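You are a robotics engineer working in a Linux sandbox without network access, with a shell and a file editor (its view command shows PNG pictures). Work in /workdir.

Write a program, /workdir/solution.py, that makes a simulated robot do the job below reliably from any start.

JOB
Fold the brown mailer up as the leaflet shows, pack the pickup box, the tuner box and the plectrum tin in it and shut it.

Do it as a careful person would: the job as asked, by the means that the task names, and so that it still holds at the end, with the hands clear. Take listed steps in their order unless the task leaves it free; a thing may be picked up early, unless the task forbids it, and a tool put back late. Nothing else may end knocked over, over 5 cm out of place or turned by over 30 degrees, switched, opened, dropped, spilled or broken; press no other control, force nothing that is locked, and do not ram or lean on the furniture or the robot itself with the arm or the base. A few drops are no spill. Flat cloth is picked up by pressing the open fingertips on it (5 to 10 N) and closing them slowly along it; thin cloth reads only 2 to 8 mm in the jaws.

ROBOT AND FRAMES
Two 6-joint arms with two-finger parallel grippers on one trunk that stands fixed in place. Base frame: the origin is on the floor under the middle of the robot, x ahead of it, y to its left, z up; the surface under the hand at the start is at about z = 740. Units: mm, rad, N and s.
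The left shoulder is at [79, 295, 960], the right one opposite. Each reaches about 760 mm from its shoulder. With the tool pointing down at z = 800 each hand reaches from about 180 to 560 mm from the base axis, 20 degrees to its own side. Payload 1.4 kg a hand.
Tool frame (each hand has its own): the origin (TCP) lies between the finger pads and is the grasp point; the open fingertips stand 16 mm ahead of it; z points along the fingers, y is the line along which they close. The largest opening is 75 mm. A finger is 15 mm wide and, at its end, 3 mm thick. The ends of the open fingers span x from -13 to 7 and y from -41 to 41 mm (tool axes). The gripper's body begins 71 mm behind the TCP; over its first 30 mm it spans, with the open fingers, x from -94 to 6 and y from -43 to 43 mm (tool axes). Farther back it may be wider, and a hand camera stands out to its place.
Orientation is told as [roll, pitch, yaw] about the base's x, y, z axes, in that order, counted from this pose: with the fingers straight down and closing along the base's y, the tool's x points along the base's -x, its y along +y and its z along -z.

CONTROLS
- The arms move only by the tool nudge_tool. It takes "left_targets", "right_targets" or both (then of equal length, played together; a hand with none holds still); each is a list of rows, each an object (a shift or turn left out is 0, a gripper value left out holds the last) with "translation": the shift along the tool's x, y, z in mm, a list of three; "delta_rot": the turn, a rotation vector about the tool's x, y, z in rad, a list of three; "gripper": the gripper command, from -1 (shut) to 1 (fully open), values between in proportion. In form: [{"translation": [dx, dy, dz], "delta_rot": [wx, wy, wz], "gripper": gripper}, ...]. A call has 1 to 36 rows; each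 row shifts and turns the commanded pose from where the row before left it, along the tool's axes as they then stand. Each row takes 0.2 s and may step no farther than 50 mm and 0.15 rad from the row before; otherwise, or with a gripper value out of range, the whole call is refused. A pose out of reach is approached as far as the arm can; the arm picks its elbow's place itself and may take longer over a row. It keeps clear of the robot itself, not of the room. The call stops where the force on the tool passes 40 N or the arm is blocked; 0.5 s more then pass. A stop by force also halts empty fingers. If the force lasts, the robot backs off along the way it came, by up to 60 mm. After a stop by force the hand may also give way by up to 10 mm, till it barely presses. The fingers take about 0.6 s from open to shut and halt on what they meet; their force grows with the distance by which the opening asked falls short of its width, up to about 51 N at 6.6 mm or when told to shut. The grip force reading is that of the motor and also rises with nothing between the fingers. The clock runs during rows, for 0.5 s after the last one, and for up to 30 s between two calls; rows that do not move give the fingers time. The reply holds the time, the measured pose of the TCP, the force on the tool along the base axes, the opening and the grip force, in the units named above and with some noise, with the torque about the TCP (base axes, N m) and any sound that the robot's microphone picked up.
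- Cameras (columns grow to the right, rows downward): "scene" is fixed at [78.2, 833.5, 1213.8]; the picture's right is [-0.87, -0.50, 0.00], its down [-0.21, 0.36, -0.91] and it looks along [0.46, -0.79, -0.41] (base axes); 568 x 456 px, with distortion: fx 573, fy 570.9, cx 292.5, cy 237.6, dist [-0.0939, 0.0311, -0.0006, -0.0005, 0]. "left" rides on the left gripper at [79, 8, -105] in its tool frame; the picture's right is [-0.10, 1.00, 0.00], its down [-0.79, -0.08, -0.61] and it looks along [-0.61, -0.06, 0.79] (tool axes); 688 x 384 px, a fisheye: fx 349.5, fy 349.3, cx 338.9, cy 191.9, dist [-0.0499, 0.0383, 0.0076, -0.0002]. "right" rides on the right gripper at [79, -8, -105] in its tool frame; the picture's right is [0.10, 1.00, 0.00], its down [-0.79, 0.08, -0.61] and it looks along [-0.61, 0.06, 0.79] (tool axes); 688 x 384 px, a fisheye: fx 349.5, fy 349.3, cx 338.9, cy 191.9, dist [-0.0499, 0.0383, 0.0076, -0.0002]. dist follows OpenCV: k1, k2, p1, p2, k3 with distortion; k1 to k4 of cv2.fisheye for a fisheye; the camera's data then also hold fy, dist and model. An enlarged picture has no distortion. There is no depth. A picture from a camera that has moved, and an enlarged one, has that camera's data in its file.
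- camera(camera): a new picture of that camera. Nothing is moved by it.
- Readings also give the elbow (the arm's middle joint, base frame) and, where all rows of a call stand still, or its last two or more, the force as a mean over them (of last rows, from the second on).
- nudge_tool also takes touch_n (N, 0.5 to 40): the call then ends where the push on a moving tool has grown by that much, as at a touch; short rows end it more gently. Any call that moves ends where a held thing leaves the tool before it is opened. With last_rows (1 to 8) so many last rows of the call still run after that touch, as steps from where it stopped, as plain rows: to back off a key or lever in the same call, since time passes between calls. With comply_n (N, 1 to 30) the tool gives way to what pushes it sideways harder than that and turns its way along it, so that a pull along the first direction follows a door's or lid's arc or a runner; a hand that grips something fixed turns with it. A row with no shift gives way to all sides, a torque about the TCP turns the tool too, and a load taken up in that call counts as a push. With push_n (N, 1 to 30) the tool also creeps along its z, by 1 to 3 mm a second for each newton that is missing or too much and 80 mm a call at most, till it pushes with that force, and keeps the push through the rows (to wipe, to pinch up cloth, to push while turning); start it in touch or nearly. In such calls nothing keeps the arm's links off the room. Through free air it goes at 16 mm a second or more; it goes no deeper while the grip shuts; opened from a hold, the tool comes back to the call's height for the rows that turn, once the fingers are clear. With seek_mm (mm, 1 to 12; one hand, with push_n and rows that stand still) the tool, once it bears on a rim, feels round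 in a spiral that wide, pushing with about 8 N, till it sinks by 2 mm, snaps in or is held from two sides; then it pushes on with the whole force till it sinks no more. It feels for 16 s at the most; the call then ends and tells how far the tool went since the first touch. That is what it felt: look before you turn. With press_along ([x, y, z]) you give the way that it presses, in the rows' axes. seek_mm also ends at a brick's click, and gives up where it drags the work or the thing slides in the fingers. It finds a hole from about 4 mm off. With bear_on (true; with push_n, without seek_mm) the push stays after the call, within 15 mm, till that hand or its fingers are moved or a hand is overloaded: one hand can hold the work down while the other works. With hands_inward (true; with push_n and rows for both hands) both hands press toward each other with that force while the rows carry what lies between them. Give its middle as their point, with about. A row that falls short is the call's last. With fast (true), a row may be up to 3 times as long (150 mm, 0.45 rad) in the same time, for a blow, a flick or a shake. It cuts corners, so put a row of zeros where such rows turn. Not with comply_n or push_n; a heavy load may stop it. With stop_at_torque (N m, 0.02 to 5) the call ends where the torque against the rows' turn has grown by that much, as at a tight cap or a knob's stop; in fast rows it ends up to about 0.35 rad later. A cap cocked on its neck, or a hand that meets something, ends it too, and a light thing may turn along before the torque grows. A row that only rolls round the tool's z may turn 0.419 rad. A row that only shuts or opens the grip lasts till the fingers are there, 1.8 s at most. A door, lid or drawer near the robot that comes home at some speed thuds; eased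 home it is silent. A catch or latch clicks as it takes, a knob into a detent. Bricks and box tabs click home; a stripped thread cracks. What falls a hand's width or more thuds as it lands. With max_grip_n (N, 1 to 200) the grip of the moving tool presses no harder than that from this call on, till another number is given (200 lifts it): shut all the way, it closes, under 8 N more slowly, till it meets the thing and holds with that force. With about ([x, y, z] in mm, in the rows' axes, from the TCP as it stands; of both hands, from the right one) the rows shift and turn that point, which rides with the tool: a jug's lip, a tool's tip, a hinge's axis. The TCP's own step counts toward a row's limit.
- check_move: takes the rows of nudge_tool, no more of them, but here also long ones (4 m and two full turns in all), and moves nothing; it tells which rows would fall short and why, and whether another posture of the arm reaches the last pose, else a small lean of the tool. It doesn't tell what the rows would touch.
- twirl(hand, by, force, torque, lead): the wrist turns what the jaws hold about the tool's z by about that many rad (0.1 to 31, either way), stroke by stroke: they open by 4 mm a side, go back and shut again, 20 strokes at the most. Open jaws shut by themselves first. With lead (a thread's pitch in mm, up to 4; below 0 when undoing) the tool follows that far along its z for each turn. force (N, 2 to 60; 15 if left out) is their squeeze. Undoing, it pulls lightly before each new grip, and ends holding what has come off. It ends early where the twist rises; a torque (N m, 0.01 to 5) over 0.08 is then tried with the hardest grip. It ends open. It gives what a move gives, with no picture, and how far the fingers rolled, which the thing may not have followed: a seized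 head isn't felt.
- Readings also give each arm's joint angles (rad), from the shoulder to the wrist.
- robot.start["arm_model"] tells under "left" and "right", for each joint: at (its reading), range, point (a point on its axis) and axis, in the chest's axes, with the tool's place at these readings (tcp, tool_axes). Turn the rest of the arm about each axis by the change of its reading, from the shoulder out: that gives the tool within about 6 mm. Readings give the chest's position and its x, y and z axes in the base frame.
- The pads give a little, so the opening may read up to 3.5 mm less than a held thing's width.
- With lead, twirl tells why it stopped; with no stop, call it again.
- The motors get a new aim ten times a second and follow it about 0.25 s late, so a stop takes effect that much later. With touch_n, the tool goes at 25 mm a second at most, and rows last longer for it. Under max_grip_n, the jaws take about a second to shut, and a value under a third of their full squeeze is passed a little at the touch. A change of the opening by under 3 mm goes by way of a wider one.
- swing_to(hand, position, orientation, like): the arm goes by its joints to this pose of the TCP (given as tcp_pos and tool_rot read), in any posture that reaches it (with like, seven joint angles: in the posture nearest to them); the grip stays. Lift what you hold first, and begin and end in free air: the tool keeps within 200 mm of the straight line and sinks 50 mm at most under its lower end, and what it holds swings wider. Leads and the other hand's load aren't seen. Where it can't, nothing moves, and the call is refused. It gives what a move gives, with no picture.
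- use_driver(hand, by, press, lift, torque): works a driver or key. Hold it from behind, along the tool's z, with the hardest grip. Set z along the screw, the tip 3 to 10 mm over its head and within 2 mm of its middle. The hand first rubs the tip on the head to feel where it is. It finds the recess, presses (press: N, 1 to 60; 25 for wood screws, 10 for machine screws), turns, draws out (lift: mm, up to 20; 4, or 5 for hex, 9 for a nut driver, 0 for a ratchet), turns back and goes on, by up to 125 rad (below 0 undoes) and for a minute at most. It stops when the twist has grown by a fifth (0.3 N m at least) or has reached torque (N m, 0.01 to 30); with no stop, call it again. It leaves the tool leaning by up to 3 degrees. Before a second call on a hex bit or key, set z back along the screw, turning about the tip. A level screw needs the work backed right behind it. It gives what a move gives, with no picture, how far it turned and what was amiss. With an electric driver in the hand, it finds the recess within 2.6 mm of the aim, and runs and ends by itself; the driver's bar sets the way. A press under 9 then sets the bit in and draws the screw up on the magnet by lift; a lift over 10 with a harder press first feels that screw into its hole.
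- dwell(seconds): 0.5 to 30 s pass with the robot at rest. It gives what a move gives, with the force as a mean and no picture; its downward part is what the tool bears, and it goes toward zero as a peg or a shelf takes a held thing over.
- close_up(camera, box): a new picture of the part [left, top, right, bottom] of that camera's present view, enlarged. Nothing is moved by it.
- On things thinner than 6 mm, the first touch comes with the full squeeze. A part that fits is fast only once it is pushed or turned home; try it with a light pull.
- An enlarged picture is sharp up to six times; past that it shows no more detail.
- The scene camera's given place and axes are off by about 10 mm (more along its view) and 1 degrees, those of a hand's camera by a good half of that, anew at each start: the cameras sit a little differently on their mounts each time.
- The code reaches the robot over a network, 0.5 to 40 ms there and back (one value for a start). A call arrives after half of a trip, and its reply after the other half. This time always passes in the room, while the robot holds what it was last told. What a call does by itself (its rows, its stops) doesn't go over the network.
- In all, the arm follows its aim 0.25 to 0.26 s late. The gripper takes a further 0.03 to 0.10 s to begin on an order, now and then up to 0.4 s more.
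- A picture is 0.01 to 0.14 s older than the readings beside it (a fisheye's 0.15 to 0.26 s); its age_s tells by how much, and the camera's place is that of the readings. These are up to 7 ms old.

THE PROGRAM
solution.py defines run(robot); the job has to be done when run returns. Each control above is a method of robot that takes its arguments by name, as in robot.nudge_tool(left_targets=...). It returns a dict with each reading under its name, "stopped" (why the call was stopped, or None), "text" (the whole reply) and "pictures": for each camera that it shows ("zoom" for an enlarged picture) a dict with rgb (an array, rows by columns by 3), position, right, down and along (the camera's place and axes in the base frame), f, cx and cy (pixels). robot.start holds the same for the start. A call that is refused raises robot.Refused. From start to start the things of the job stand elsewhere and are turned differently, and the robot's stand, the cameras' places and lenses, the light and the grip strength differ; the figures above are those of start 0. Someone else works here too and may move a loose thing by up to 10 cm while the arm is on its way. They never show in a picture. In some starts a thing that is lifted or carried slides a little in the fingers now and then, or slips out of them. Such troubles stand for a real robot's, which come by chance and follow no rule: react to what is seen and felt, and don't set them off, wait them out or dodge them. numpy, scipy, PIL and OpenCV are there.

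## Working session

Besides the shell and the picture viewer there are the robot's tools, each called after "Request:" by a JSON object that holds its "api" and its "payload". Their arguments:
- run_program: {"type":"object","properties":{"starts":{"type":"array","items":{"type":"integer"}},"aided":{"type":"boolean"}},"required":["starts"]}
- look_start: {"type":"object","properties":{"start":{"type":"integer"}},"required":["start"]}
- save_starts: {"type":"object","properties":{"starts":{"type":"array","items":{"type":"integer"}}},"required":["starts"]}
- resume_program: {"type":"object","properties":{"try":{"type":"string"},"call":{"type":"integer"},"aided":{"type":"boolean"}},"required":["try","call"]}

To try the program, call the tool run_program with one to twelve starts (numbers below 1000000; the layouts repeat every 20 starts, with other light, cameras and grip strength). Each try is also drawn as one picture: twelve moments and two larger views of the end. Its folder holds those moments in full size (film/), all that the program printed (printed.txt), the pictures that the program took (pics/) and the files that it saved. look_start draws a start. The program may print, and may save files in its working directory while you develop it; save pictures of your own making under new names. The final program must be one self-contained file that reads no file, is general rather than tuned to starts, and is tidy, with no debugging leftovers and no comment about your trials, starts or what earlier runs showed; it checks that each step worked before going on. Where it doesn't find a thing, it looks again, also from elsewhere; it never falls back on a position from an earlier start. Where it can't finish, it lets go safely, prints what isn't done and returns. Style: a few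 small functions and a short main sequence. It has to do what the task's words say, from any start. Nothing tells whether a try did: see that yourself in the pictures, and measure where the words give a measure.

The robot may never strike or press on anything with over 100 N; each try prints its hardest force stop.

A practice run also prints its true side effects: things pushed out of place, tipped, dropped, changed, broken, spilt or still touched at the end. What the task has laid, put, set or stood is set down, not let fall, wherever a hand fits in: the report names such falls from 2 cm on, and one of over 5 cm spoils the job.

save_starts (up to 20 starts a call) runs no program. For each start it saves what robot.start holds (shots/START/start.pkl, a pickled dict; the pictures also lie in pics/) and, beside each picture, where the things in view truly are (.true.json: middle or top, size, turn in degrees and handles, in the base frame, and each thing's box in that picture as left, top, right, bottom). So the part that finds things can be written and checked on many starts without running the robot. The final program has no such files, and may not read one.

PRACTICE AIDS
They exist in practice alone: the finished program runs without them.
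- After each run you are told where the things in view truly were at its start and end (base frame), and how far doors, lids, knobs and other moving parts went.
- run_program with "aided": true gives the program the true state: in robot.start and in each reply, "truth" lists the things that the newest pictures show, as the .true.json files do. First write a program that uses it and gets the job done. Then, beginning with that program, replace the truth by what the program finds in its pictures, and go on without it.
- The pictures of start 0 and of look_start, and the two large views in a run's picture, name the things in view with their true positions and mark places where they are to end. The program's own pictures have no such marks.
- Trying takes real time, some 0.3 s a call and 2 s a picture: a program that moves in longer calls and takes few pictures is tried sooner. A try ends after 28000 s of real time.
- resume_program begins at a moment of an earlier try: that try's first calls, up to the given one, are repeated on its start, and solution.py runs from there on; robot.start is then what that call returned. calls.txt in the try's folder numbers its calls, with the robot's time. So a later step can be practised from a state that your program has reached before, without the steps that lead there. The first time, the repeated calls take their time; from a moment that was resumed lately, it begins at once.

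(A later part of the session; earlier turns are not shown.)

```bash
cd /workdir; ls; wc -l src/*.py dev/devlib.py dev/m.py dev/looks.py; cat src/a_geometry.py src/c_model.py src/c_views.py
```

```text
__pycache__
dev
pics
runs
shots
solution.py
src
start0
  108 src/a_geometry.py
  221 src/b_arms.py
   37 src/c_model.py
   74 src/c_views.py
  156 src/d_blank.py
  304 src/e_fold.py
   98 src/f_things.py
  106 src/g_lid.py
  224 src/h_handling.py
  152 src/y_main.py
  146 dev/devlib.py
   42 dev/m.py
   25 dev/looks.py
 1693 total
"""Fold a roll-end mailer, pack three things in it and shut it.

Lengths are in mm and angles in degrees, but for the joints (rad).
Box axes: u toward the lid, v to the left, w up, from the table under the middle of the floor.
"""
import re
from contextlib import suppress

import cv2
import numpy as np
from scipy.ndimage import distance_transform_edt
from scipy.optimize import least_squares
from scipy.spatial.transform import Rotation

TABLE = 740.0
LEFT, RIGHT = 1, -1
NAME = {LEFT: 'left', RIGHT: 'right'}
TIP, PALM = np.array([0, 0, 16.0]), np.array([5, 0, -65.0])


class Failed(Exception):
    """A step could not be done."""


# ---------------------------------------------------------------- geometry

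def vec(*values):
    return np.array(values, float)


def unit(v):
    return np.asarray(v, float) / np.linalg.norm(v)


def rotation(rotvec):
    return cv2.Rodrigues(np.asarray(rotvec, float))[0]


def rotvec(R):
    return Rotation.from_matrix(R).as_rotvec()


def turn(axis, degrees):
    return rotation(unit(axis) * np.radians(degrees))


def frame(R=np.eye(3), p=(0, 0, 0)):
    T = np.eye(4)
    T[:3, :3], T[:3, 3] = R, p
    return T


def offset(x):
    """The small move with shift x[:3] and rotation vector x[3:]."""
    return frame(rotation(x[3:6]), x[:3])


def hinge(point, axis, degrees):
    R = turn(axis, degrees)
    return frame(R, point - R @ point)


def apply(T, points):
    return np.asarray(points, float) @ T[:3, :3].T + T[:3, 3]


def inverse(T):
    return frame(T[:3, :3].T, -T[:3, :3].T @ T[:3, 3])


def on_table(x, y, yaw):
    return frame(turn((0, 0, 1), yaw), (x, y, TABLE))


def pointing(fingers, camera):
    """Tool axes with the fingers along the first direction and the camera toward the second."""
    z = unit(fingers)
    x = unit(camera - z * np.dot(camera, z))
    return np.stack([x, np.cross(z, x), z], 1)


def tool(place, R, point=TIP):
    """The tool pose that brings a point of the tool to a place."""
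    return frame(R, place - R @ point)


def backed(pose, distance):
    return pose @ frame(p=(0, 0, -distance))


def blend(A, B, share):
    R = A[:3, :3] @ rotation(share * rotvec(A[:3, :3].T @ B[:3, :3]))
    return frame(R, A[:3, 3] + share * (B[:3, 3] - A[:3, 3]))


def gap(A, B):
    """Distance and angle (rad) between two poses."""
    return np.linalg.norm(A[:3, 3] - B[:3, 3]), np.linalg.norm(rotvec(A[:3, :3].T @ B[:3, :3]))


def cos(degrees):
    return np.cos(np.radians(degrees))


def sin(degrees):
    return np.sin(np.radians(degrees))




# ---------------------------------------------------------------- the mailer

def mirrored(half):
    return half + [(u, -v) for u, v in half[::-1]]


def mailer_panels():
    """Each panel of the flat blank: what it hangs on, a point of its crease, the way it runs from there, and its outline."""
    ear = [(54.5, 84.5), (54.5, 128), (58.5, 132), (101, 132), (115.5, 109), (117, 84.5)]
    panels = {'floor': (None, None, None, mirrored([(-51.5, 88), (51.5, 88)])),
              'front': ('floor', (-51.5, 0), (-1, 0), mirrored([(-119, 85), (-51.5, 85)])),
              'back': ('floor', (51.5, 0), (1, 0), mirrored([(51.5, 85), (119.3, 85)])),
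              'lid': ('back', (119.3, 0), (1, 0), mirrored([(119.3, 77.1), (218.9, 77.1)])),
              'flap': ('lid', (218.9, 0), (1, 0), mirrored([(218.9, 72.3), (263, 72.3), (275, 66), (280.5, 55)]))}
    halves = {'front ear': ('front', 84.5, [(-u, v) for u, v in ear]), 'back ear': ('back', 84.5, ear),
              'outer': ('floor', 88, [(-52.5, 88), (-52.5, 156), (52.5, 156), (52.5, 88)]),
              'top': ('{} outer', 156, [(-50, 156), (-50, 163), (50, 163), (50, 156)]),
              'inner': ('{} top', 163, [(-48.3, 163), (-45.5, 229), (45.5, 229), (48.3, 163)]),
              'wing': ('lid', 77.1, [(122, 77.1), (127.5, 97), (140.5, 115), (163, 135.5), (191, 135.5), (211, 77.1)])}
    for side, name in NAME.items():
        for part, (parent, v, outline) in halves.items():
            panels[f'{name} {part}'] = parent.format(name), (0, side * v), (0, side), [(u, side * v) for u, v in outline]
    return panels


PANELS = mailer_panels()


def folded(angles):
    """The move that takes each panel from the flat blank to its place, in the box's axes."""
    moves = {'floor': np.eye(4)}
    for name, (parent, point, way, _) in PANELS.items():
        if parent:
            moves[name] = moves[parent] @ hinge(vec(*point, 1.5), (way[1], -way[0], 0), angles.get(name, 0))
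    return moves
# ---------------------------------------------------------------- pictures

class View:
    """A picture with its camera's pose and its colour maps."""

    def __init__(self, picture, arm=None):
        self.picture, self.arm = picture, arm
        axes = np.stack([picture[k] for k in ('right', 'down', 'along')], 1)
        self.pose = self.given = frame(Rotation.from_matrix(axes).as_matrix(), picture['position'])
        if arm:
            self.joints, self.hand, self.opening = arm.joints, arm.pose, arm.width
            self.pose = arm.true_camera(self.joints, self.given)
        log = np.log(cv2.GaussianBlur(picture['rgb'].astype('f4') + 4, (0, 0), .8))
        self.warmth = (log[..., 0] + log[..., 1]) / 2 - log[..., 2]
        self.redness = log[..., 0] - log[..., 1]
        self.light = log.mean(2)

    def pixels(self, points, pose=None):
        p = self.picture
        x, y, z = np.moveaxis(apply(inverse(self.pose if pose is None else pose), points), -1, 0)
        k = p.get('dist')
        if p.get('model') == 'fisheye':
            r = np.hypot(x, y) + 1e-9
            t = np.minimum(np.arctan2(r, z), 1.4)
            scale = t * np.polyval([k[3], k[2], k[1], k[0], 1], t * t) / r
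            x, y = x * scale, y * scale
        else:
            x, y = np.clip([x, y] / np.maximum(z, 1e-3), -2, 2)
            if p.get('model') == 'radial':
                r = x * x + y * y
                scale = np.polyval([k[4], k[1], k[0], 1], r)
                x, y = (x * scale + 2 * k[2] * x * y + k[3] * (r + 2 * x * x),
                        y * scale + 2 * k[3] * x * y + k[2] * (r + 2 * y * y))
        return np.stack([p['cx'] + p['f'] * x, p['cy'] + p.get('fy', p['f']) * y], -1)

    def rays(self, pixels):
        """The directions in which a hand's camera sees pixels."""
        p = self.picture
        K = vec((p['f'], 0, p['cx']), (0, p['fy'], p['cy']), (0, 0, 1))
        flat = cv2.fisheye.undistortPoints(pixels.astype(float)[:, None], K, vec(*p['dist']))[:, 0]
        rays = np.c_[flat, np.ones(len(flat))] @ self.pose[:3, :3].T
        return rays / np.linalg.norm(rays, axis=1)[:, None]

    def clear(self):
        """Where the camera's own hand does not hide the view."""
        mask = np.ones(self.light.shape, 'u1')
        for part in hand_shape(self.opening + 3)[:3]:
            cv2.fillConvexPoly(mask, cv2.convexHull(self.pixels(apply(self.hand, part)).astype('i4')), 0)
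        return cv2.erode(mask, np.ones((19, 19)))

    def tints(self):
        """Warmth and redness, counted from those of the card."""
        return self.warmth - self.arm.card[0], self.redness - self.arm.card[1]

    def sample(self, image, points, pose=None):
        """An image's values where the points show; NaN outside it."""
        px = self.pixels(points, pose).astype('f4')
        values = cv2.remap(image, px.reshape(len(px), -1, 2), None, cv2.INTER_LINEAR, borderValue=np.nan)
        return values.reshape(px.shape[:-1])

    def browns(self):
        """Warmth and light where card or wood shows, NaN elsewhere."""
        ground = grid(np.arange(230, 520, 4), np.arange(-200, 240, 4), TABLE)
        warmth, redness = self.sample(self.warmth, ground), self.sample(self.redness, ground)
        brown = warmth > np.nanpercentile(warmth, 85) - .35
        mask = (abs(self.warmth - np.median(warmth[brown]) - .04) < .22) & (abs(self.redness - np.median(redness[brown])) < .12)
        mask = cv2.erode(mask.astype('u1'), np.ones((5, 5))) > 0
        return [np.where(mask, image, np.nan).astype('f4') for image in (self.warmth, self.light)]


def grid(xs, ys, z):
    return np.stack(np.meshgrid(xs, ys, z, indexing='ij'), -1)[:, :, 0].astype(float)
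```

```bash
cd /workdir; cat dev/m.py dev/looks.py dev/devlib.py dev/mk.sh dev/e27.py
```

```text
from looks import *
NAMES=list(PANELS)
def edge_table():
    rows=[]
    for k,(name,(parent,point,way,outline)) in enumerate(PANELS.items()):
        ring=np.array(outline,float)
        for a,b in zip(ring,np.roll(ring,-1,0)):
            n=int(np.linalg.norm(b-a)//6)
            for j in range(n):
                p=a+(b-a)*(j+.5)/n; t=unit(b-a); o=vec(t[1],-t[0]); o*=np.sign(o@(p-ring.mean(0)))
                rows.append((k,*p,*t,*o))
    return np.array(rows)
ET=edge_table()
BLANK=np.full((420,480),-1,'i2')
for k,(_,_,_,o) in enumerate(PANELS.values()): cv2.fillPoly(BLANK,[np.int32((np.array(o)+(125,240))[:,::-1]*8)],k,8,3)
def lab(p): return BLANK[np.clip(p[...,0]+125.5,0,419).astype(int),np.clip(p[...,1]+240.5,0,479).astype(int)]
NB=lab(ET[:,1:3]+1.6*ET[:,5:7]); OWN=ET[:,0].astype(int)
PAR=np.array([NAMES.index(PANELS[n][0]) if PANELS[n][0] else -9 for n in NAMES])
CREASE=NB==PAR[OWN]; keep=~((NB>=0)&(PAR[NB]==OWN)); ET,OWN,CREASE,NB=ET[keep],OWN[keep],CREASE[keep],NB[keep]
def edges(v,box,ang):
    M=np.array(list(folded(ang).values())); eye=apply(inverse(box),v.pose[:3,3])
    Mi=np.linalg.inv(M); E=Mi[:,:3,:3]@eye+Mi[:,:3,3]
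    R=M[OWN,:3,:3]; face=np.sign(E[OWN,2]-1.5)
    P=np.einsum('nij,nj->ni',R,np.c_[ET[:,1:3],1.5+1.5*face])+M[OWN,:3,3]
    T=np.einsum('nij,nj->ni',R[:,:,:2],ET[:,3:5]); O=np.einsum('nij,nj->ni',R[:,:,:2],ET[:,5:7])
    Q=P@Mi[:,:3,:3].transpose(0,2,1)+Mi[:,None,:3,3]; D=E[:,None]-Q; s=(1.5-Q[...,2])/D[...,2]
    hid=((lab(Q+s[...,None]*D)==np.arange(len(M))[:,None])&(s>.003)&(s<1)&(OWN!=np.arange(len(M))[:,None])).any(0)
    return apply(box,P),T@box[:3,:3].T,O@box[:3,:3].T,~hid
def mask(v,rig):
    m=v.clear(); o=rig.arms[-v.arm.side]; a,b,c,d=hand_shape(o.width)
    for part in (a,b,np.vstack([c,d,[(-44,45,-260),(-44,-45,-260)]])): cv2.fillConvexPoly(m,cv2.convexHull(v.pixels(apply(o.pose,part)).astype('i4')),0)
    return m
if __name__=='__main__':
    print(len(ET),CREASE.sum()); ims=[]
    for L in looks('/workdir/runs/085_start44'):
        if len(ims)<4 and (L['job'],len(L['views'])) in (('the right ears',1),('the left side',1),('shutting the lid',1)) and L['job'] not in S.setdefault('j',[]) or L['job']=='shutting the lid' and len(L['views'])==2:
            S['j'].append(L['job']); rig,V=build(L); v=V[0]; im=cv2.resize(bright(v.picture['rgb']),None,fx=2,fy=2,interpolation=cv2.INTER_CUBIC); m=mask(v,rig)
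            P,T,O,vis=edges(v,*L['true']); px=v.pixels(P)
            for p,c,ok in zip(px,CREASE,vis):
                if ok and 0<p[0]<687 and 0<p[1]<383: cv2.circle(im,np.int32((p*2+.5)*8),8,(0,255,0) if not c else (0,255,255),-1,cv2.LINE_AA,3) if m[int(p[1]),int(p[0])] else 0
            ims.append(im[:640,230:1150])
    sheet(ims,2)
import sys; sys.path.insert(0,'/workdir/dev')
from pics import *
class Stub: pass
def looks(d):
    f=open(d+'/looks.pkl','rb')
    while 1:
        try: L=pickle.load(f)
        except EOFError: return
        L['name']=d.split('/')[-1].replace('_start','/')+f":{L['views'][0]['n']}"; yield L
def build(L):
    rig=Stub(); rig.arms={}
    for h,(T,w) in L['hands'].items(): a=rig.arms[h]=Stub(); a.pose,a.width,a.side,a.card=T,w,h,L['card'][h]
    V=[]
    for p in L['views']:
        v=View({**p['picture'],'rgb':cv2.imdecode(p['picture']['rgb'],1)}); v.pose=p['pose']; v.arm=a=rig.arms[p['side']]; v.hand,v.opening=a.pose,a.width; v.seen=p['seen']; V.append(v)
    return rig,V
def bright(im): return np.clip((im/255.)**.75*255*1.1,0,255).astype('u1')
def wire(v,box,ang,im,col=(0,255,0)):
    for n,M in folded(ang).items():
        o=np.array([(u,w,1.5) for u,w in PANELS[n][3]]); o=np.vstack([np.linspace(a,b,6) for a,b in zip(o,np.roll(o,-1,0))])
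        cv2.polylines(im,[np.int32(v.pixels(apply(box@M,o))*8)],True,col,1,cv2.LINE_AA,3)
    return im
def sheet(ims,cols,f=1,out='/tmp/g.png'):
    ims=[cv2.resize(i,None,fx=f,fy=f,interpolation=cv2.INTER_AREA) for i in ims]; ims+=[ims[0]*0]*(-len(ims)%cols)
    Image.fromarray(np.vstack([np.hstack(ims[k:k+cols]) for k in range(0,len(ims),cols)])).save(out)
# ---------------------------------------------------------------- DEV
import pickle, builtins, os
from PIL import Image
np.set_printoptions(precision=1,suppress=True,linewidth=200)
_LOG=open('log.txt','w')
def note(*a): builtins.print(*[f'{x:.1f}' if isinstance(x,float) else x for x in a],file=_LOG,flush=True)
QUIET=[0]; TR={}; S={}; FAR=[]
def far(*a): FAR.append(a)
def short(k): return ''.join(w[0] for w in k.split())
def tr(r):
    T={t['name'].replace('brown mailer ',''):t for t in r.get('truth',[])}; TR.update(T)
    out=[]
    for k,t in T.items():
        if 'now' in t and abs(t['now']-S.get(('ang',k),0))>1.5: S['ang',k]=t['now']; out.append(f"{short(k)}={t['now']:.0f}")
        if k in('brown mailer','pickup box','tuner box','plectrum tin'):
            s=f"{short(k)}@{t['centre'][0]:.0f},{t['centre'][1]:.0f},{t['centre'][2]:.0f},{t['yaw']+90:.0f},{t['tilt']}"
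            if s!=S.get(('pos',k)): S['pos',k]=s; out.append(s)
    return ' '.join(out)
class Spy:
    def __init__(s,robot): s._r=robot; s.start=robot.start; s.Refused=robot.Refused; s.n=0
    def __getattr__(s,k):
        def f(**kw):
            r=s.last=getattr(s._r,k)(**kw); s.n+=1
            if r.get('stopped') and 'left the tool' in r['stopped']: note(f'   [{s.n}] left the tool')
            return r
        return f
_move=Rig.move
def move(s,paths,tag='',**k):
    err=None
    try: ok=_move(s,paths,**k)
    except Failed as e: ok=False; err=e
    r=s.reply; f=lambda a:','.join(f'{x:.0f}' for x in a); B=S.get('box',np.eye(4))
    t=tr(r); snd=[l for l in r['text'].split('\n') if 'sound' in l or 'heard' in l]
    if tag or (t and not QUIET[0]) or not ok or snd:
        note(f'[{s.robot.n}]{tag}',*[f"{NAME[h][0]}:{f(apply(inverse(B)@s[h].pose,TIP))} e{f(B[:3,:3].T@(s[h].pose-s[h].goal)[:3,3])} F{f(B[:3,:3].T@s[h].force)} w{s[h].width:.0f}" for h in (NAME if S.get('both') else paths)],*snd,t)
    if FAR: note('   FAR',len(FAR),*max(FAR,key=lambda a:a[2])); FAR.clear()
    if not ok: note('   STOP',r['stopped'],[l for l in r['text'].split('\n') if not l.startswith(('left_','right_','chest','time_s')) and 'joints allow' not in l])
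    if err: raise err
    return ok
Rig.move=move
def begin(robot,run=None,call=None):
    rig=S['rig']=Rig(Spy(robot)); S['hist']={}
    if run:
        H=pickle.load(open(f'/workdir/runs/{run}/hist.pkl','rb')); n=max(k for k in H if k<=call); h=H[n]
        for sd,a in rig.arms.items(): v=h['arms'][sd]; a.errors,a.aim,a.opening,a.sent,a.push=v if len(v)>3 else (*v,v[1],np.zeros(3)); a.sent=np.r_[a.sent[:6],a.opening]
        S.update(h['S']); TR.update(h['TR']); rig.robot.n=call; S['hist']={k:v for k,v in H.items() if k<=n}; note('resumed',n)
    else:
        S['scene']=robot.start['pictures']['scene']; tr(robot.start)
        S['box']=calibrate(rig); t=TR.get('brown mailer')
        if t: S['W']=S['box']@inverse(on_table(*t['centre'][:2],t['yaw']+90))
        rig.go(LEFT,75,tag='calibrated')
    S['strict']=1
    return rig
def truebox():
    S.setdefault('W',S['box']@inverse(on_table(350,23,2)))
    t=TR['brown mailer']; S['box']=S['W']@on_table(*t['centre'][:2],t['yaw']+90); return S['box']
def shot(rig,name,X=(0,0,50),half=170):
    if S.get('fake'): return
    v=View(S['scene']); X=apply(S['box'],X); c=v.pixels(X); h=half*v.picture['f']/apply(inverse(v.pose),X)[2]; H,W=v.light.shape
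    r=rig.robot.close_up(camera='scene',box=[int(x) for x in(max(0,c[0]-h*1.25),max(0,c[1]-h),min(W,c[0]+h*1.25),min(H,c[1]+h))])
    im=r['pictures']['zoom']['rgb']; im=np.clip((im/255.)**.8*255*1.15,0,255).astype('u1')
    Image.fromarray(im).save(f's{rig.robot.n:03d}_{name}.png'); t=tr(r)
    if t: note(f'[{rig.robot.n}]pic {name}',t)
    return View(r['pictures']['zoom'])
def hand(rig,side,name):
    if S.get('fake'): return
    v=rig.look(side); Image.fromarray(v.picture['rgb']).save(f's{rig.robot.n:03d}_{name}.png'); t=tr(rig.robot.last)
    if t: note(f'[{rig.robot.n}]pic {name}',t)
    return v
def now(name):
    t=TR.get(name); return t['now'] if t else np.nan
def peek(rig,side):
    if not S.get('fake'): rig.look(side); tr(rig.robot.last)
def tipshot(rig,side,name,c=None,half=22):
    if S.get('fake'): return
    if c is None:
        v=rig.look(side); c=v.pixels(apply(rig[side].pose,S['tip']))
    r=rig.robot.close_up(camera=NAME[side],box=[int(x) for x in(c[0]-half*1.8,c[1]-half,c[0]+half*1.8,c[1]+half)]); tr(r)
    Image.fromarray(r['pictures']['zoom']['rgb']).save(f's{rig.robot.n:03d}_{name}.png'); return c
def canreach(rig,side,T):
    """ask the controller about a straight move from the present aim"""
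    a=rig[side]; q,miss=a.joints_for(T)
    if miss>2: return f'ik{miss:.0f}'
    step=inverse(a.chain(a.sent[:6])[0])@a.chain(q)[0]
    t=rig.robot.check_move(**{NAME[side]+'_targets':[{'translation':step[:3,3].tolist(),'delta_rot':rotvec(step[:3,:3]).tolist()}]})['text']
    import re
    m=re.search(r'row \d+: ([^\n;.]*)',t)
    return m.group(1)[-28:] if m else 'ok'

def guarded(f):
    def run(robot):
        try: f(robot)
        except Failed as e: note('FAILED',str(e)[:80]); shot(S.pop('rig'),'failed',(0,0,70),190)
    return run

def ang(rig,side,t):
    r=rig.reply; n=NAME[side]; a=[now(f'{n} {k}') for k in('outer wall','wall top','inner wall')]
    tab=88+68*cos(a[0])+7*cos(a[0]+a[1])+69*cos(sum(a)),1.5+68*sin(a[0])+7*sin(a[0]+a[1])+69*sin(sum(a))
    note('  ',t,vec(*a),'tab %.1f %.1f'%tab,'N',r[n+'_grasp_force'],'w',rig[side].width,'walls',now('front wall'),now('back wall'))

def pack_view(v):
    return dict(picture=v.picture,pose=v.pose,side=v.arm.side if v.arm else 0)

LONG={'front':'front wall','back':'back wall','lid':'lid','flap':'tuck flap',**{f'{n} {a}':f'{n} {b}' for n in('left','right') for a,b in(('front ear','front ear'),('back ear','back ear'),('outer','outer wall'),('top','wall top'),('inner','inner wall'),('wing','lid wing'))}}
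def truthing(name):
    tr(S['rig'].robot.last); t=TR.get(name)
    return '' if not t else 'true '+str(flat_place(S['W']@on_table(*t['centre'][:2],t['yaw'])))+f" z{t['centre'][2]} t{t['tilt']}"
_look=Rig.look
def look(s,side):
    v=_look(s,side); v.n=s.robot.n; v.t=tr(s.robot.last); v.seen=[t['name'].replace('brown mailer ','') for t in s.robot.last.get('truth',[])]
    if v.t: note(f'[{v.n}]pic',v.t)
    return v
Rig.look=look
LOOKS=[]
def true_mailer(): return truebox(),{k:now(v) for k,v in LONG.items()}
def record(rig,views,box,angles,out):
    LOOKS.append(dict(job=S.get('job'),prior=(box,dict(angles)),out=out,true=true_mailer() if TR else None,TR=dict(TR),W=S.get('W'),hands={h:(a.pose,a.width) for h,a in rig.arms.items()},card={h:a.card for h,a in rig.arms.items()},
        views=[dict(n=v.n,side=v.arm.side,pose=v.pose,seen=v.seen,picture={**v.picture,'rgb':cv2.imencode('.png',v.picture['rgb'])[1]}) for v in views]))
    with open('looks.pkl','ab') as f: pickle.dump(LOOKS.pop(),f)
_sight=globals().get('sight_mailer')
def sight_mailer(rig,views,box,angles):
    out=true_mailer() if S.get('aid') else _sight(rig,views,box,angles)
    record(rig,views,box,angles,out); S['box']=out[0]
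    note(f'[{rig.robot.n}]look',flat_place(out[0]),*[f'{short(k)}={v:.0f}' for k,v in out[1].items() if abs(v)>2]); return out
def mark(rig,bench):
    S['marks']={**S.get('marks',{}),rig.robot.n:S['job']}; note('   mark',rig.robot.n)
    pickle.dump(dict(bench=bench.__dict__|{'room':bench.room.room},card={h:a.card for h,a in rig.arms.items()},arms={h:(a.errors,a.aim,a.opening,a.sent,a.push) for h,a in rig.arms.items()},S={k:v for k,v in S.items() if k not in('hist','rig')},TR=dict(TR)),open(f'mark{rig.robot.n}.pkl','wb'))
def restore(robot,run,call):
    rig=S['rig']=Rig(Spy(robot)); S['hist']={}; M=pickle.load(open(f'/workdir/runs/{run}/mark{call}.pkl','rb')); S.update(M['S']); TR.update(M['TR']); rig.robot.n=call
    for h,a in rig.arms.items(): a.errors,a.aim,a.opening,a.sent,a.push=M['arms'][h]; a.card=M['card'][h]
    b=Bench.__new__(Bench); b.__dict__.update(M['bench']); b.room=Room.__new__(Room); b.room.room=M['bench']['room']
    return rig,b
def job(robot,aid=1,run=None,call=None,until=None,tries=2):
    if run: rig,bench=restore(robot,run,call); skip=S['job']
    else:
        rig=begin(robot); S['strict']=0; bench=Bench(rig,S['box']); skip=None; note('lane',bench.lane)
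        for n,T in bench.things.items(): note('   thing',n,flat_place(T),truthing(n))
    S['aid']=aid; S['tries']=tries; S['strict']=0
    try:
        for st in steps(rig,bench):
            if st[0]==until: S['job']=until; mark(rig,bench); break
            if skip and st[0]!=skip: continue
            skip=None; attempt(rig,bench,*st)
        note('DONE',rig.reply['time_s'])
    except Failed as e: note('FAILED',str(e)[:80],rig.reply['time_s'])
    shot(rig,'end',(0,0,70),190)
#!/bin/bash
cd /workdir; cat src/[a-y]_*.py dev/devlib.py dev/$1.py > solution.py; python3 -m py_compile solution.py
def run(robot): job(robot,1)
```

```bash
cd /workdir; cat src/b_arms.py src/d_blank.py
```

```text
# ---------------------------------------------------------------- arms

def hand_shape(opening):
    """Points on the two fingers, the gripper's body and its camera, in the tool's axes."""
    slices = ((16, -8, 2), (0, -20, 6.5), (-20, -35, 12), (-40, -55, 19), (-58, -97, 24))
    finger = vec(*[(x, opening / 2 + y, z) for z, back, thick in slices for x in (4, back / 2, back) for y in (0, thick)])
    body = vec(*[(x, y, z) for x in (4, -46, -97) for y in (-43, 0, 43) for z in (-71, -90)])
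    return finger, finger * (1, -1, 1), body, vec((100, 25, -105), (100, -25, -105), (-76, 0, -200))


class Arm:
    """One arm: its model, its errors (joint offsets, base, camera mount) and its present aim."""
    JOINTS = [0, 1, 3, 4, 5, 6]
    STIFFNESS = vec(80, 80, 80, 10, 10, 10) * 1000
    SPREAD = np.r_[[.012] * 3, [.04] * 3, [10] * 3, [.005] * 3, [5] * 3, [.009] * 3]

    def __init__(self, side, start):
        self.side, self.name = side, NAME[side]
        model, chest = start['arm_model'][self.name], vec(*start['chest position'])
        self.at, limits, points, axes = (np.array(model[k])[self.JOINTS] for k in ('at', 'range', 'point', 'axis'))
        self.range = (limits + [.045, -.045]).T
        self.range[0, 2] = .45
        self.points, self.axes = points + chest, axes / np.linalg.norm(axes, axis=1)[:, None]
        self.home = frame(Rotation.from_matrix(np.array(model['tool_axes']).T).as_matrix(), model['tcp'] + chest)
        self.errors = np.zeros(18)
        self.read(start)
        self.opening = self.width
        self.relax()

    def relax(self):
        self.aim, self.sent, self.push = self.joints, np.r_[self.joints, self.opening], np.zeros(3)
        self.bearing, self.contact = False, TIP

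    def chain(self, joints):
        """The tool pose as the robot reckons it, and the joints' points and axes."""
        R, t, points, axes = np.eye(3), np.zeros(3), [], []
        for point, axis, angle in zip(self.points, self.axes, joints - self.at):
            points.append(R @ point + t)
            axes.append(R @ axis)
            R = R @ rotation(axis * angle)
            t = points[-1] - R @ point
        return frame(R, t) @ self.home, np.array(points), np.array(axes)

    def solve(self, T, joints, limits=(-np.inf, np.inf)):
        """The joint angles near the given ones for a reckoned pose, and the miss that is left."""
        for _ in range(40):
            now, points, axes = self.chain(joints)
            miss = np.r_[T[:3, 3] - now[:3, 3], 150 * rotvec(T[:3, :3] @ now[:3, :3].T)]
            J = np.vstack([np.cross(axes, now[:3, 3] - points).T, 150 * axes.T])
            wanted = joints + 1e-6 * np.sign(J.T @ miss)
            J *= np.clip(wanted, *limits) == wanted
            step = np.linalg.solve(J.T @ J + (4 + np.linalg.norm(miss) * 20) * np.eye(6), J.T @ miss)
            if abs(step).max() < 3e-5:
                break
            joints = np.clip(joints + step * min(1, .4 / abs(step).max()), *limits)
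        return joints, np.linalg.norm(miss)

    def base(self, errors):
        shoulder = frame(p=self.points[0])
        return shoulder @ offset(errors[6:12]) @ inverse(shoulder)

    def true_pose(self, joints, errors=None):
        errors = self.errors if errors is None else errors
        return self.base(errors) @ self.chain(joints + errors[:6])[0]

    def true_camera(self, joints, given, errors=None):
        errors = self.errors if errors is None else errors
        mount = frame(p=(79, 0, -105))
        in_tool = mount @ offset(errors[12:]) @ inverse(mount) @ inverse(self.chain(joints)[0]) @ given
        return self.true_pose(joints, errors) @ in_tool

    def joints_for(self, T, near=None):
        near = self.aim if near is None else near
        joints, miss = self.solve(inverse(self.base(self.errors)) @ T, near + self.errors[:6], self.range + self.errors[:6])
        return joints - self.errors[:6], miss

    def reaches(self, *poses):
        joints = self.at
        for T in poses:
            joints, miss = self.joints_for(T, joints)
            if miss > 1:
                return False
        return True

    def read(self, reply):
        R = Rotation.from_euler('xyz', reply[self.name + '_tool_rot']).as_matrix() * [-1, 1, -1]
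        rough = np.array(reply[self.name + '_joint angles'])[self.JOINTS]
        self.joints = self.solve(frame(R, reply[self.name + '_tcp_pos']), rough)[0]
        self.width = reply[self.name + '_grip_width']
        self.force = vec(*reply[self.name + '_ft_force'])

    @property
    def pose(self):
        return self.true_pose(self.joints)

    @property
    def goal(self):
        return self.true_pose(self.aim)

    def leg(self, waypoint):
        """Pose, force and opening before and after a waypoint."""
        before = [self.goal, self.push, self.opening]
        after = list(before)
        for part in waypoint if isinstance(waypoint, tuple) else (waypoint,):
            after[2 - np.ndim(part)] = part
        return before, after

    def head_for(self, T, push, opening):
        """Aim at a true pose; gives the joints and the opening to ask for, so that the fingertips push with a force there."""
        self.aim, miss = self.joints_for(T)
        if miss > 2: far(self.name, T[:3, 3], miss, self.aim)
        if miss > 30 and not S.get('fake'):
            raise Failed(f'the {self.name} hand cannot reach {T[:3, 3].round()}')
        self.push, self.opening = push, opening
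        pose, points, axes = self.chain(self.aim)
        levers = np.cross(axes, apply(pose, self.contact) - points)
        give = levers @ push / self.STIFFNESS
        give /= max(1, np.linalg.norm(give @ levers) / 138, abs(give[1]) / .14)
        return np.r_[np.clip(self.aim + give, *self.range), opening]

    def row(self, target):
        step = inverse(self.chain(self.sent[:6])[0]) @ self.chain(target[:6])[0]
        self.sent = target
        return {'translation': step[:3, 3].tolist(), 'delta_rot': rotvec(step[:3, :3]).tolist(),
                'gripper': float(np.clip(target[6] / 37.5 - 1, -1, 1))}

    def fall_short(self, start, end, miss):
        """Note where the command stands after a row that missed its end by a distance and an angle."""
        length = gap(self.chain(start[:6])[0], self.chain(end[:6])[0])
        self.sent = end + (start - end) * min(1, np.sum(miss * vec(1, 100)) / (length @ vec(1, 100) + 1e-6))


class Rig:
    """Both arms and the cameras, in true coordinates."""

    def __init__(self, robot):
        self.robot = robot
        self.arms = {side: Arm(side, robot.start) for side in NAME}
        self.reply, self.clicks = robot.start, 0

    def __getitem__(self, side):
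        return self.arms[side]

    def take(self, reply):
        self.reply = reply
        self.clicks += 'click' in reply['text']
        for arm in self.arms.values():
            arm.read(reply)

    def move(self, paths, step=40, rest=0, free=False, **options):
        """Play paths {side: [waypoint, ...]} together.

        A waypoint is a pose, an opening, a force to push with, or a tuple of these; what it leaves out stays.
        """
        plan = []
        for k in range(max(map(len, paths.values()))):
            legs = {self[side]: self[side].leg(path[k] if k < len(path) else ()) for side, path in paths.items()}
            count = max(self.steps(a[0], b[0], step, np.linalg.norm(a[1] - b[1]) * 2) for a, b in legs.values())
            for share in np.arange(1, count + 1) / count:
                plan.append({arm: arm.head_for(blend(a[0], b[0], share), *(x + share * (y - x) for x, y in zip(a[1:], b[1:])))
                             for arm, (a, b) in legs.items()})
        done = self.play(plan + plan[-1:] * (rest + free), **options)
        for side in paths if free else ():
            self[side].sent = np.r_[self[side].joints, self[side].opening]
        return done

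    def play(self, plan, **options):
        """Send a plan, a list of {arm: joints and opening}; False if a pose was out of reach."""
        for arm in plan[0]:
            arm.bearing = options.get('bear_on', False)
        loose = [arm for arm in self.arms.values() if not arm.bearing]
        pressing, shortfalls = {arm: arm.sent for arm in loose if arm.push.any()}, 0
        while plan and shortfalls < 4:
            plan, before = self.in_rows(plan), {arm: arm.sent for arm in plan[0]}
            rows = {arm.name + '_targets': [arm.row(entry[arm]) for entry in plan[:36]] for arm in plan[0]}
            self.take(self.robot.nudge_tool(**rows, **options))
            stop = self.reply['stopped']
            short = re.findall(r'(\w+) hand out of reach.*?row (\d+).*?short by ([\d.]+) mm and ([\d.]+)', self.reply['text'])
            if stop and 'left the tool' in stop:
                for arm in loose:
                    arm.sent = np.r_[arm.joints, arm.opening]
                first = {**pressing, **{arm: arm.sent for arm in plan[0]}}
                plan = self.in_rows([first], 12) + [{**first, **entry} for entry in plan[int(re.search(r'row (\d+)', stop)[1]):] or plan[-1:]]
            elif stop:
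                for arm in self.arms.values():
                    arm.relax()
                raise Failed(stop)
            elif short:
                row, misses = int(short[0][1]), {name: vec(*miss) for name, _, *miss in short}
                for arm in plan[0]:
                    arm.fall_short([before, *plan][row - 1][arm], plan[row - 1][arm], misses.get(arm.name, 0))
                plan, shortfalls = plan[row:], shortfalls + 1
                note('   short', row, short, len(plan))
            else:
                if 'out of reach' in self.reply['text']: note('   UNPARSED', self.reply['text'][:400])
                plan = plan[36:]
        return not shortfalls

    def in_rows(self, plan, step=44):
        """The plan with no step longer than a row may be."""
        rows = [{arm: arm.sent for arm in plan[0]}]
        for entry in plan:
            before = rows[-1]
            count = max(self.steps(arm.chain(before[arm][:6])[0], arm.chain(entry[arm][:6])[0], step) for arm in entry)
            rows += [{arm: before[arm] + (entry[arm] - before[arm]) * k / count for arm in entry} for k in range(1, count + 1)]
        return rows[1:]

    @staticmethod
    def steps(A, B, step, more=0):
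        distance, angle = gap(A, B)
        return max(1, int(np.ceil(max((distance + more) / step, angle * 320 / min(step * 2.5, max(step, 40))))))

    def go(self, side, *path, **options):
        return self.move({side: path}, **options)

    def look(self, side):
        """A picture from a hand's camera, once the arm has stopped swinging."""
        self.take(self.robot.dwell(seconds=.7))
        return View(self.robot.camera(camera=NAME[side])['pictures'][NAME[side]], self[side])


# ---------------------------------------------------------------- the flat blank

OUTLINE = [(-119, 12), (-119, 85), (-117, 87), (-115.5, 109), (-101, 132), (-58.5, 132), (-54.5, 128), (-52.5, 133),
           (-52.5, 156), (-48.3, 157), (-45.5, 229), (45.5, 229), (48.3, 157), (52.5, 156), (52.5, 133), (54.5, 128),
           (58.5, 132), (101, 132), (115.5, 109), (117, 87), (123, 80), (127.5, 97), (140.5, 115), (163, 135.5),
           (191, 135.5), (211, 77.5), (218.9, 77.5), (221, 72.3), (263, 72.3), (275, 66), (280.5, 55), (280.5, 0)]
CREASES = [((-51.5, 0), (-51.5, 80)), ((51.5, 0), (51.5, 80)), ((119.3, 0), (119.3, 72)), ((218.9, 0), (218.9, 68)),
           ((-48, 88), (-16, 88)), ((48, 88), (16, 88)), ((60, 85), (112, 85)), ((-60, 85), (-112, 85)),
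           ((128, 77.1), (205, 77.1))]
STEP_FILTER = vec(-1, -1, -1, -1, -1, -.5, 0, .5, 1, 1, 1, 1, 1) / 5.5
LINE_FILTER = vec(1, 1, .6, 0, -.6, -1.2, -1.6, -1.2, -.6, 0, .6, 1, 1) / 5.2


def spread(segments, spacing, height):
    """Points spread along level segments, and the normals to their left."""
    points, normals = [], []
    for a, b in np.array(list(segments), float):
        count = int(np.linalg.norm(b - a) // spacing)
        for k in range(count):
            points.append([*a + (b - a) * (k + .5) / count, height])
            normals.append(np.cross((0, 0, 1), [*unit(b - a), 0]))
    return np.array(points), np.array(normals)


def along(segments):
    """Points along segments of the blank's left half and of its mirror image, and their normals."""
    return [np.vstack([half, half * [1, -1, 1]]) for half in spread(segments, 6, 3)]


EDGE_POINTS, EDGE_NORMALS = along(zip(OUTLINE, OUTLINE[1:]))
CREASE_POINTS, CREASE_NORMALS = along(CREASES)


def search_blank(view):
    """Likely places (x, y, yaw) of the flat blank, best first: its outline is less warm than the wood."""
    xs, ys = np.arange(-150, 900, 4), np.arange(-520, 540, 4)
    top = view.sample(view.browns()[0], grid(xs, ys, TABLE + 3))
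    slopes = [cv2.GaussianBlur(np.nan_to_num(np.clip(g, -.03, .03)), (0, 0), 1.3) for g in np.gradient(top)]
    found = []
    for yaw in range(-51, 52, 3):
        R = turn((0, 0, 1), yaw)
        cells = np.round(EDGE_POINTS @ R.T / 4).astype(int)
        score = sum(n[0] * slopes[0][82 + i:166 + i, 76 + j:188 + j] + n[1] * slopes[1][82 + i:166 + i, 76 + j:188 + j]
                    for (i, j, _), n in zip(cells, EDGE_NORMALS @ R.T))
        i, j = np.unravel_index(score.argmax(), score.shape)
        found.append((score[i, j], xs[82 + i], ys[76 + j], yaw))
    return [place[1:] for place in sorted(found, reverse=True)[:3]]


def fit_blank(view, box, reaches=(16, 12, 8, 5, 3, 3)):
    """The camera's pose in the box's axes, from the blank's edges and creases, and how many points agree."""
    warmth, light = view.browns()
    points, normals = np.vstack([EDGE_POINTS, CREASE_POINTS]), np.vstack([EDGE_NORMALS, CREASE_NORMALS])
    tangents, is_edge = np.cross((0, 0, 1), normals), np.arange(len(points)) < len(EDGE_POINTS)
    guess, x = inverse(box) @ view.pose, np.zeros(6)
    for reach in reaches:
        pose, across = guess @ offset(x), np.arange(-reach - 3, reach + 3.1, .5)
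        strips = (points[:, None, None] + normals[:, None, None] * across[:, None, None]
                  + tangents[:, None, None] * vec(-2, 0, 2)[:, None])
        windows = [np.lib.stride_tricks.sliding_window_view(view.sample(image, strips, pose).mean(2), 13, 1)
                   for image in (warmth, light)]
        shifts, good = peaks(np.where(is_edge[:, None], windows[0] @ STEP_FILTER, windows[1] @ LINE_FILTER), .015)
        if good.sum() < 30:
            return pose, 0
        seen = (points + normals * (shifts / 2 - reach)[:, None])[good]
        px = view.pixels(seen, pose)
        way = (view.pixels(seen + tangents[good], pose) - px)[:, ::-1] * [-1, 1]
        way /= np.linalg.norm(way, axis=1)[:, None]
        fit = least_squares(lambda x: np.r_[((view.pixels(points[good], guess @ offset(x)) - px) * way).sum(1),
                                            x / vec(40, 40, 40, .15, .15, .15)],
                            x, loss='cauchy', f_scale=reach / 5, x_scale=vec(1, 1, 1, .003, .003, .003))
        x = fit.x
    return guess @ offset(x), int((abs(fit.fun[:-6]) < 1).sum())


def peaks(responses, least):
    """Where each row peaks, between its samples, and whether that peak can be trusted."""
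    rows, filled = np.arange(len(responses)), np.nan_to_num(responses)
    best = filled.argmax(1)
    k = np.clip(best, 1, filled.shape[1] - 2)
    before, top, after = filled[rows, k - 1], filled[rows, k], filled[rows, k + 1]
    good = (np.isfinite(responses).mean(1) > .7) & (top > least) & (k == best)
    return k + (before - after) / np.minimum(before + after - 2 * top, -1e-6) / 2, good


def flat_place(T):
    return vec(*T[:2, 3], np.degrees(np.arctan2(T[1, 0], T[0, 0])))


def sight_blank(view, guess=None):
    """The camera's pose in the box's axes, or None if the flat blank is not made out."""
    pose, agreeing = fit_blank(view, guess) if guess is not None else (None, 0)
    if agreeing < 170:
        pose, agreeing = max((fit_blank(view, on_table(*place)) for place in search_blank(view)), key=lambda f: f[1])
    note('sight', agreeing)
    return pose if agreeing >= 170 else None


def adjust(rig, sights, box):
    """Fit both arms' errors and the blank's place to all sights; gives the blank's frame and each sight's miss."""
    def misses(x):
        errors, box = {LEFT: x[:18], RIGHT: x[18:36]}, on_table(*x[36:])
        moves = [inverse(box @ seen) @ view.arm.true_camera(view.joints, view.given, errors[view.arm.side])
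                 for view, seen in sights]
        return np.array([np.r_[apply(T, (0, 0, 200)) - (0, 0, 200), 150 * rotvec(T[:3, :3])] for T in moves]) * 2

    spread = np.tile(Arm.SPREAD, 2)
    x = np.r_[rig[LEFT].errors, rig[RIGHT].errors, flat_place(box)]
    x = least_squares(lambda x: np.r_[misses(x).ravel(), x[:36] / spread], x, loss='soft_l1', f_scale=2,
                      x_scale=np.r_[spread, 10, 10, 2], ftol=1e-4).x
    rig[LEFT].errors, rig[RIGHT].errors = x[:18], x[18:36]
    return on_table(*x[36:]), np.linalg.norm(misses(x), axis=1) / 2


def parked(side):
    return frame(pointing((0, 0, -1), (-1, 0, 0)), (300, 300 * side, 985)), 75


def survey_poses(side, box):
    """Varied poses from which a hand's camera sees the middle of the blank."""
    target = apply(box, (40, 0, 0))
    for ahead, inward, roll, distance in ((0, 5, 0, 200), (-12, 10, -35, 150), (-5, 40, 0, 170), (25, 30, 30, 170),
                                          (20, 35, 90, 170), (0, 5, 70, 130), (30, -5, 10, 130)):
        R = turn((1, 0, 0), -side * inward) @ turn((0, 1, 0), -ahead) @ turn((0, 0, 1), -side * roll) @ parked(side)[0][:3, :3]
        T = tool(target, R, vec(15, 0, 0) + distance * vec(-.25, 0, .97))
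        T[:3, 3] = np.maximum(T[:3, 3], (285, -np.inf, TABLE + 85))
        yield T


def calibrate(rig):
    """Look at the flat blank from many sides, learn the arms' errors from it and give its frame."""
    rig.move({side: [parked(side)] for side in NAME})
    sights, box = [], None
    for side in NAME:
        overview = frame(pointing((0, -.1 * side, -1), (-1, 0, 0)), (340, 70 * side, 965))
        rig.go(side, overview)
        view = rig.look(side)
        seen = sight_blank(view)
        if seen is not None:
            sights.append((view, seen))
            box = adjust(rig, sights, view.pose @ inverse(seen))[0]
        for T in survey_poses(side, box):
            if rig[side].reaches(T) and rig.go(side, T):
                view = rig.look(side)
                seen = sight_blank(view, box)
                if seen is not None:
                    sights.append((view, seen))
        box, misses = adjust(rig, sights, box)
        middle = apply(box, grid(np.arange(-45, 110, 5), np.arange(-70, 70, 5), 3))
        rig[side].card = np.nanmedian([[view.sample(image, middle) for image in (view.warmth, view.redness)]
                                       for view, _ in sights if view.arm.side == side], (0, 2, 3))
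        note('cal', flat_place(box), misses, np.degrees(rig[side].errors[:6]), rig[side].errors[6:9], rig[side].errors[12:15])
        rig.go(side, parked(side))
    return box
```

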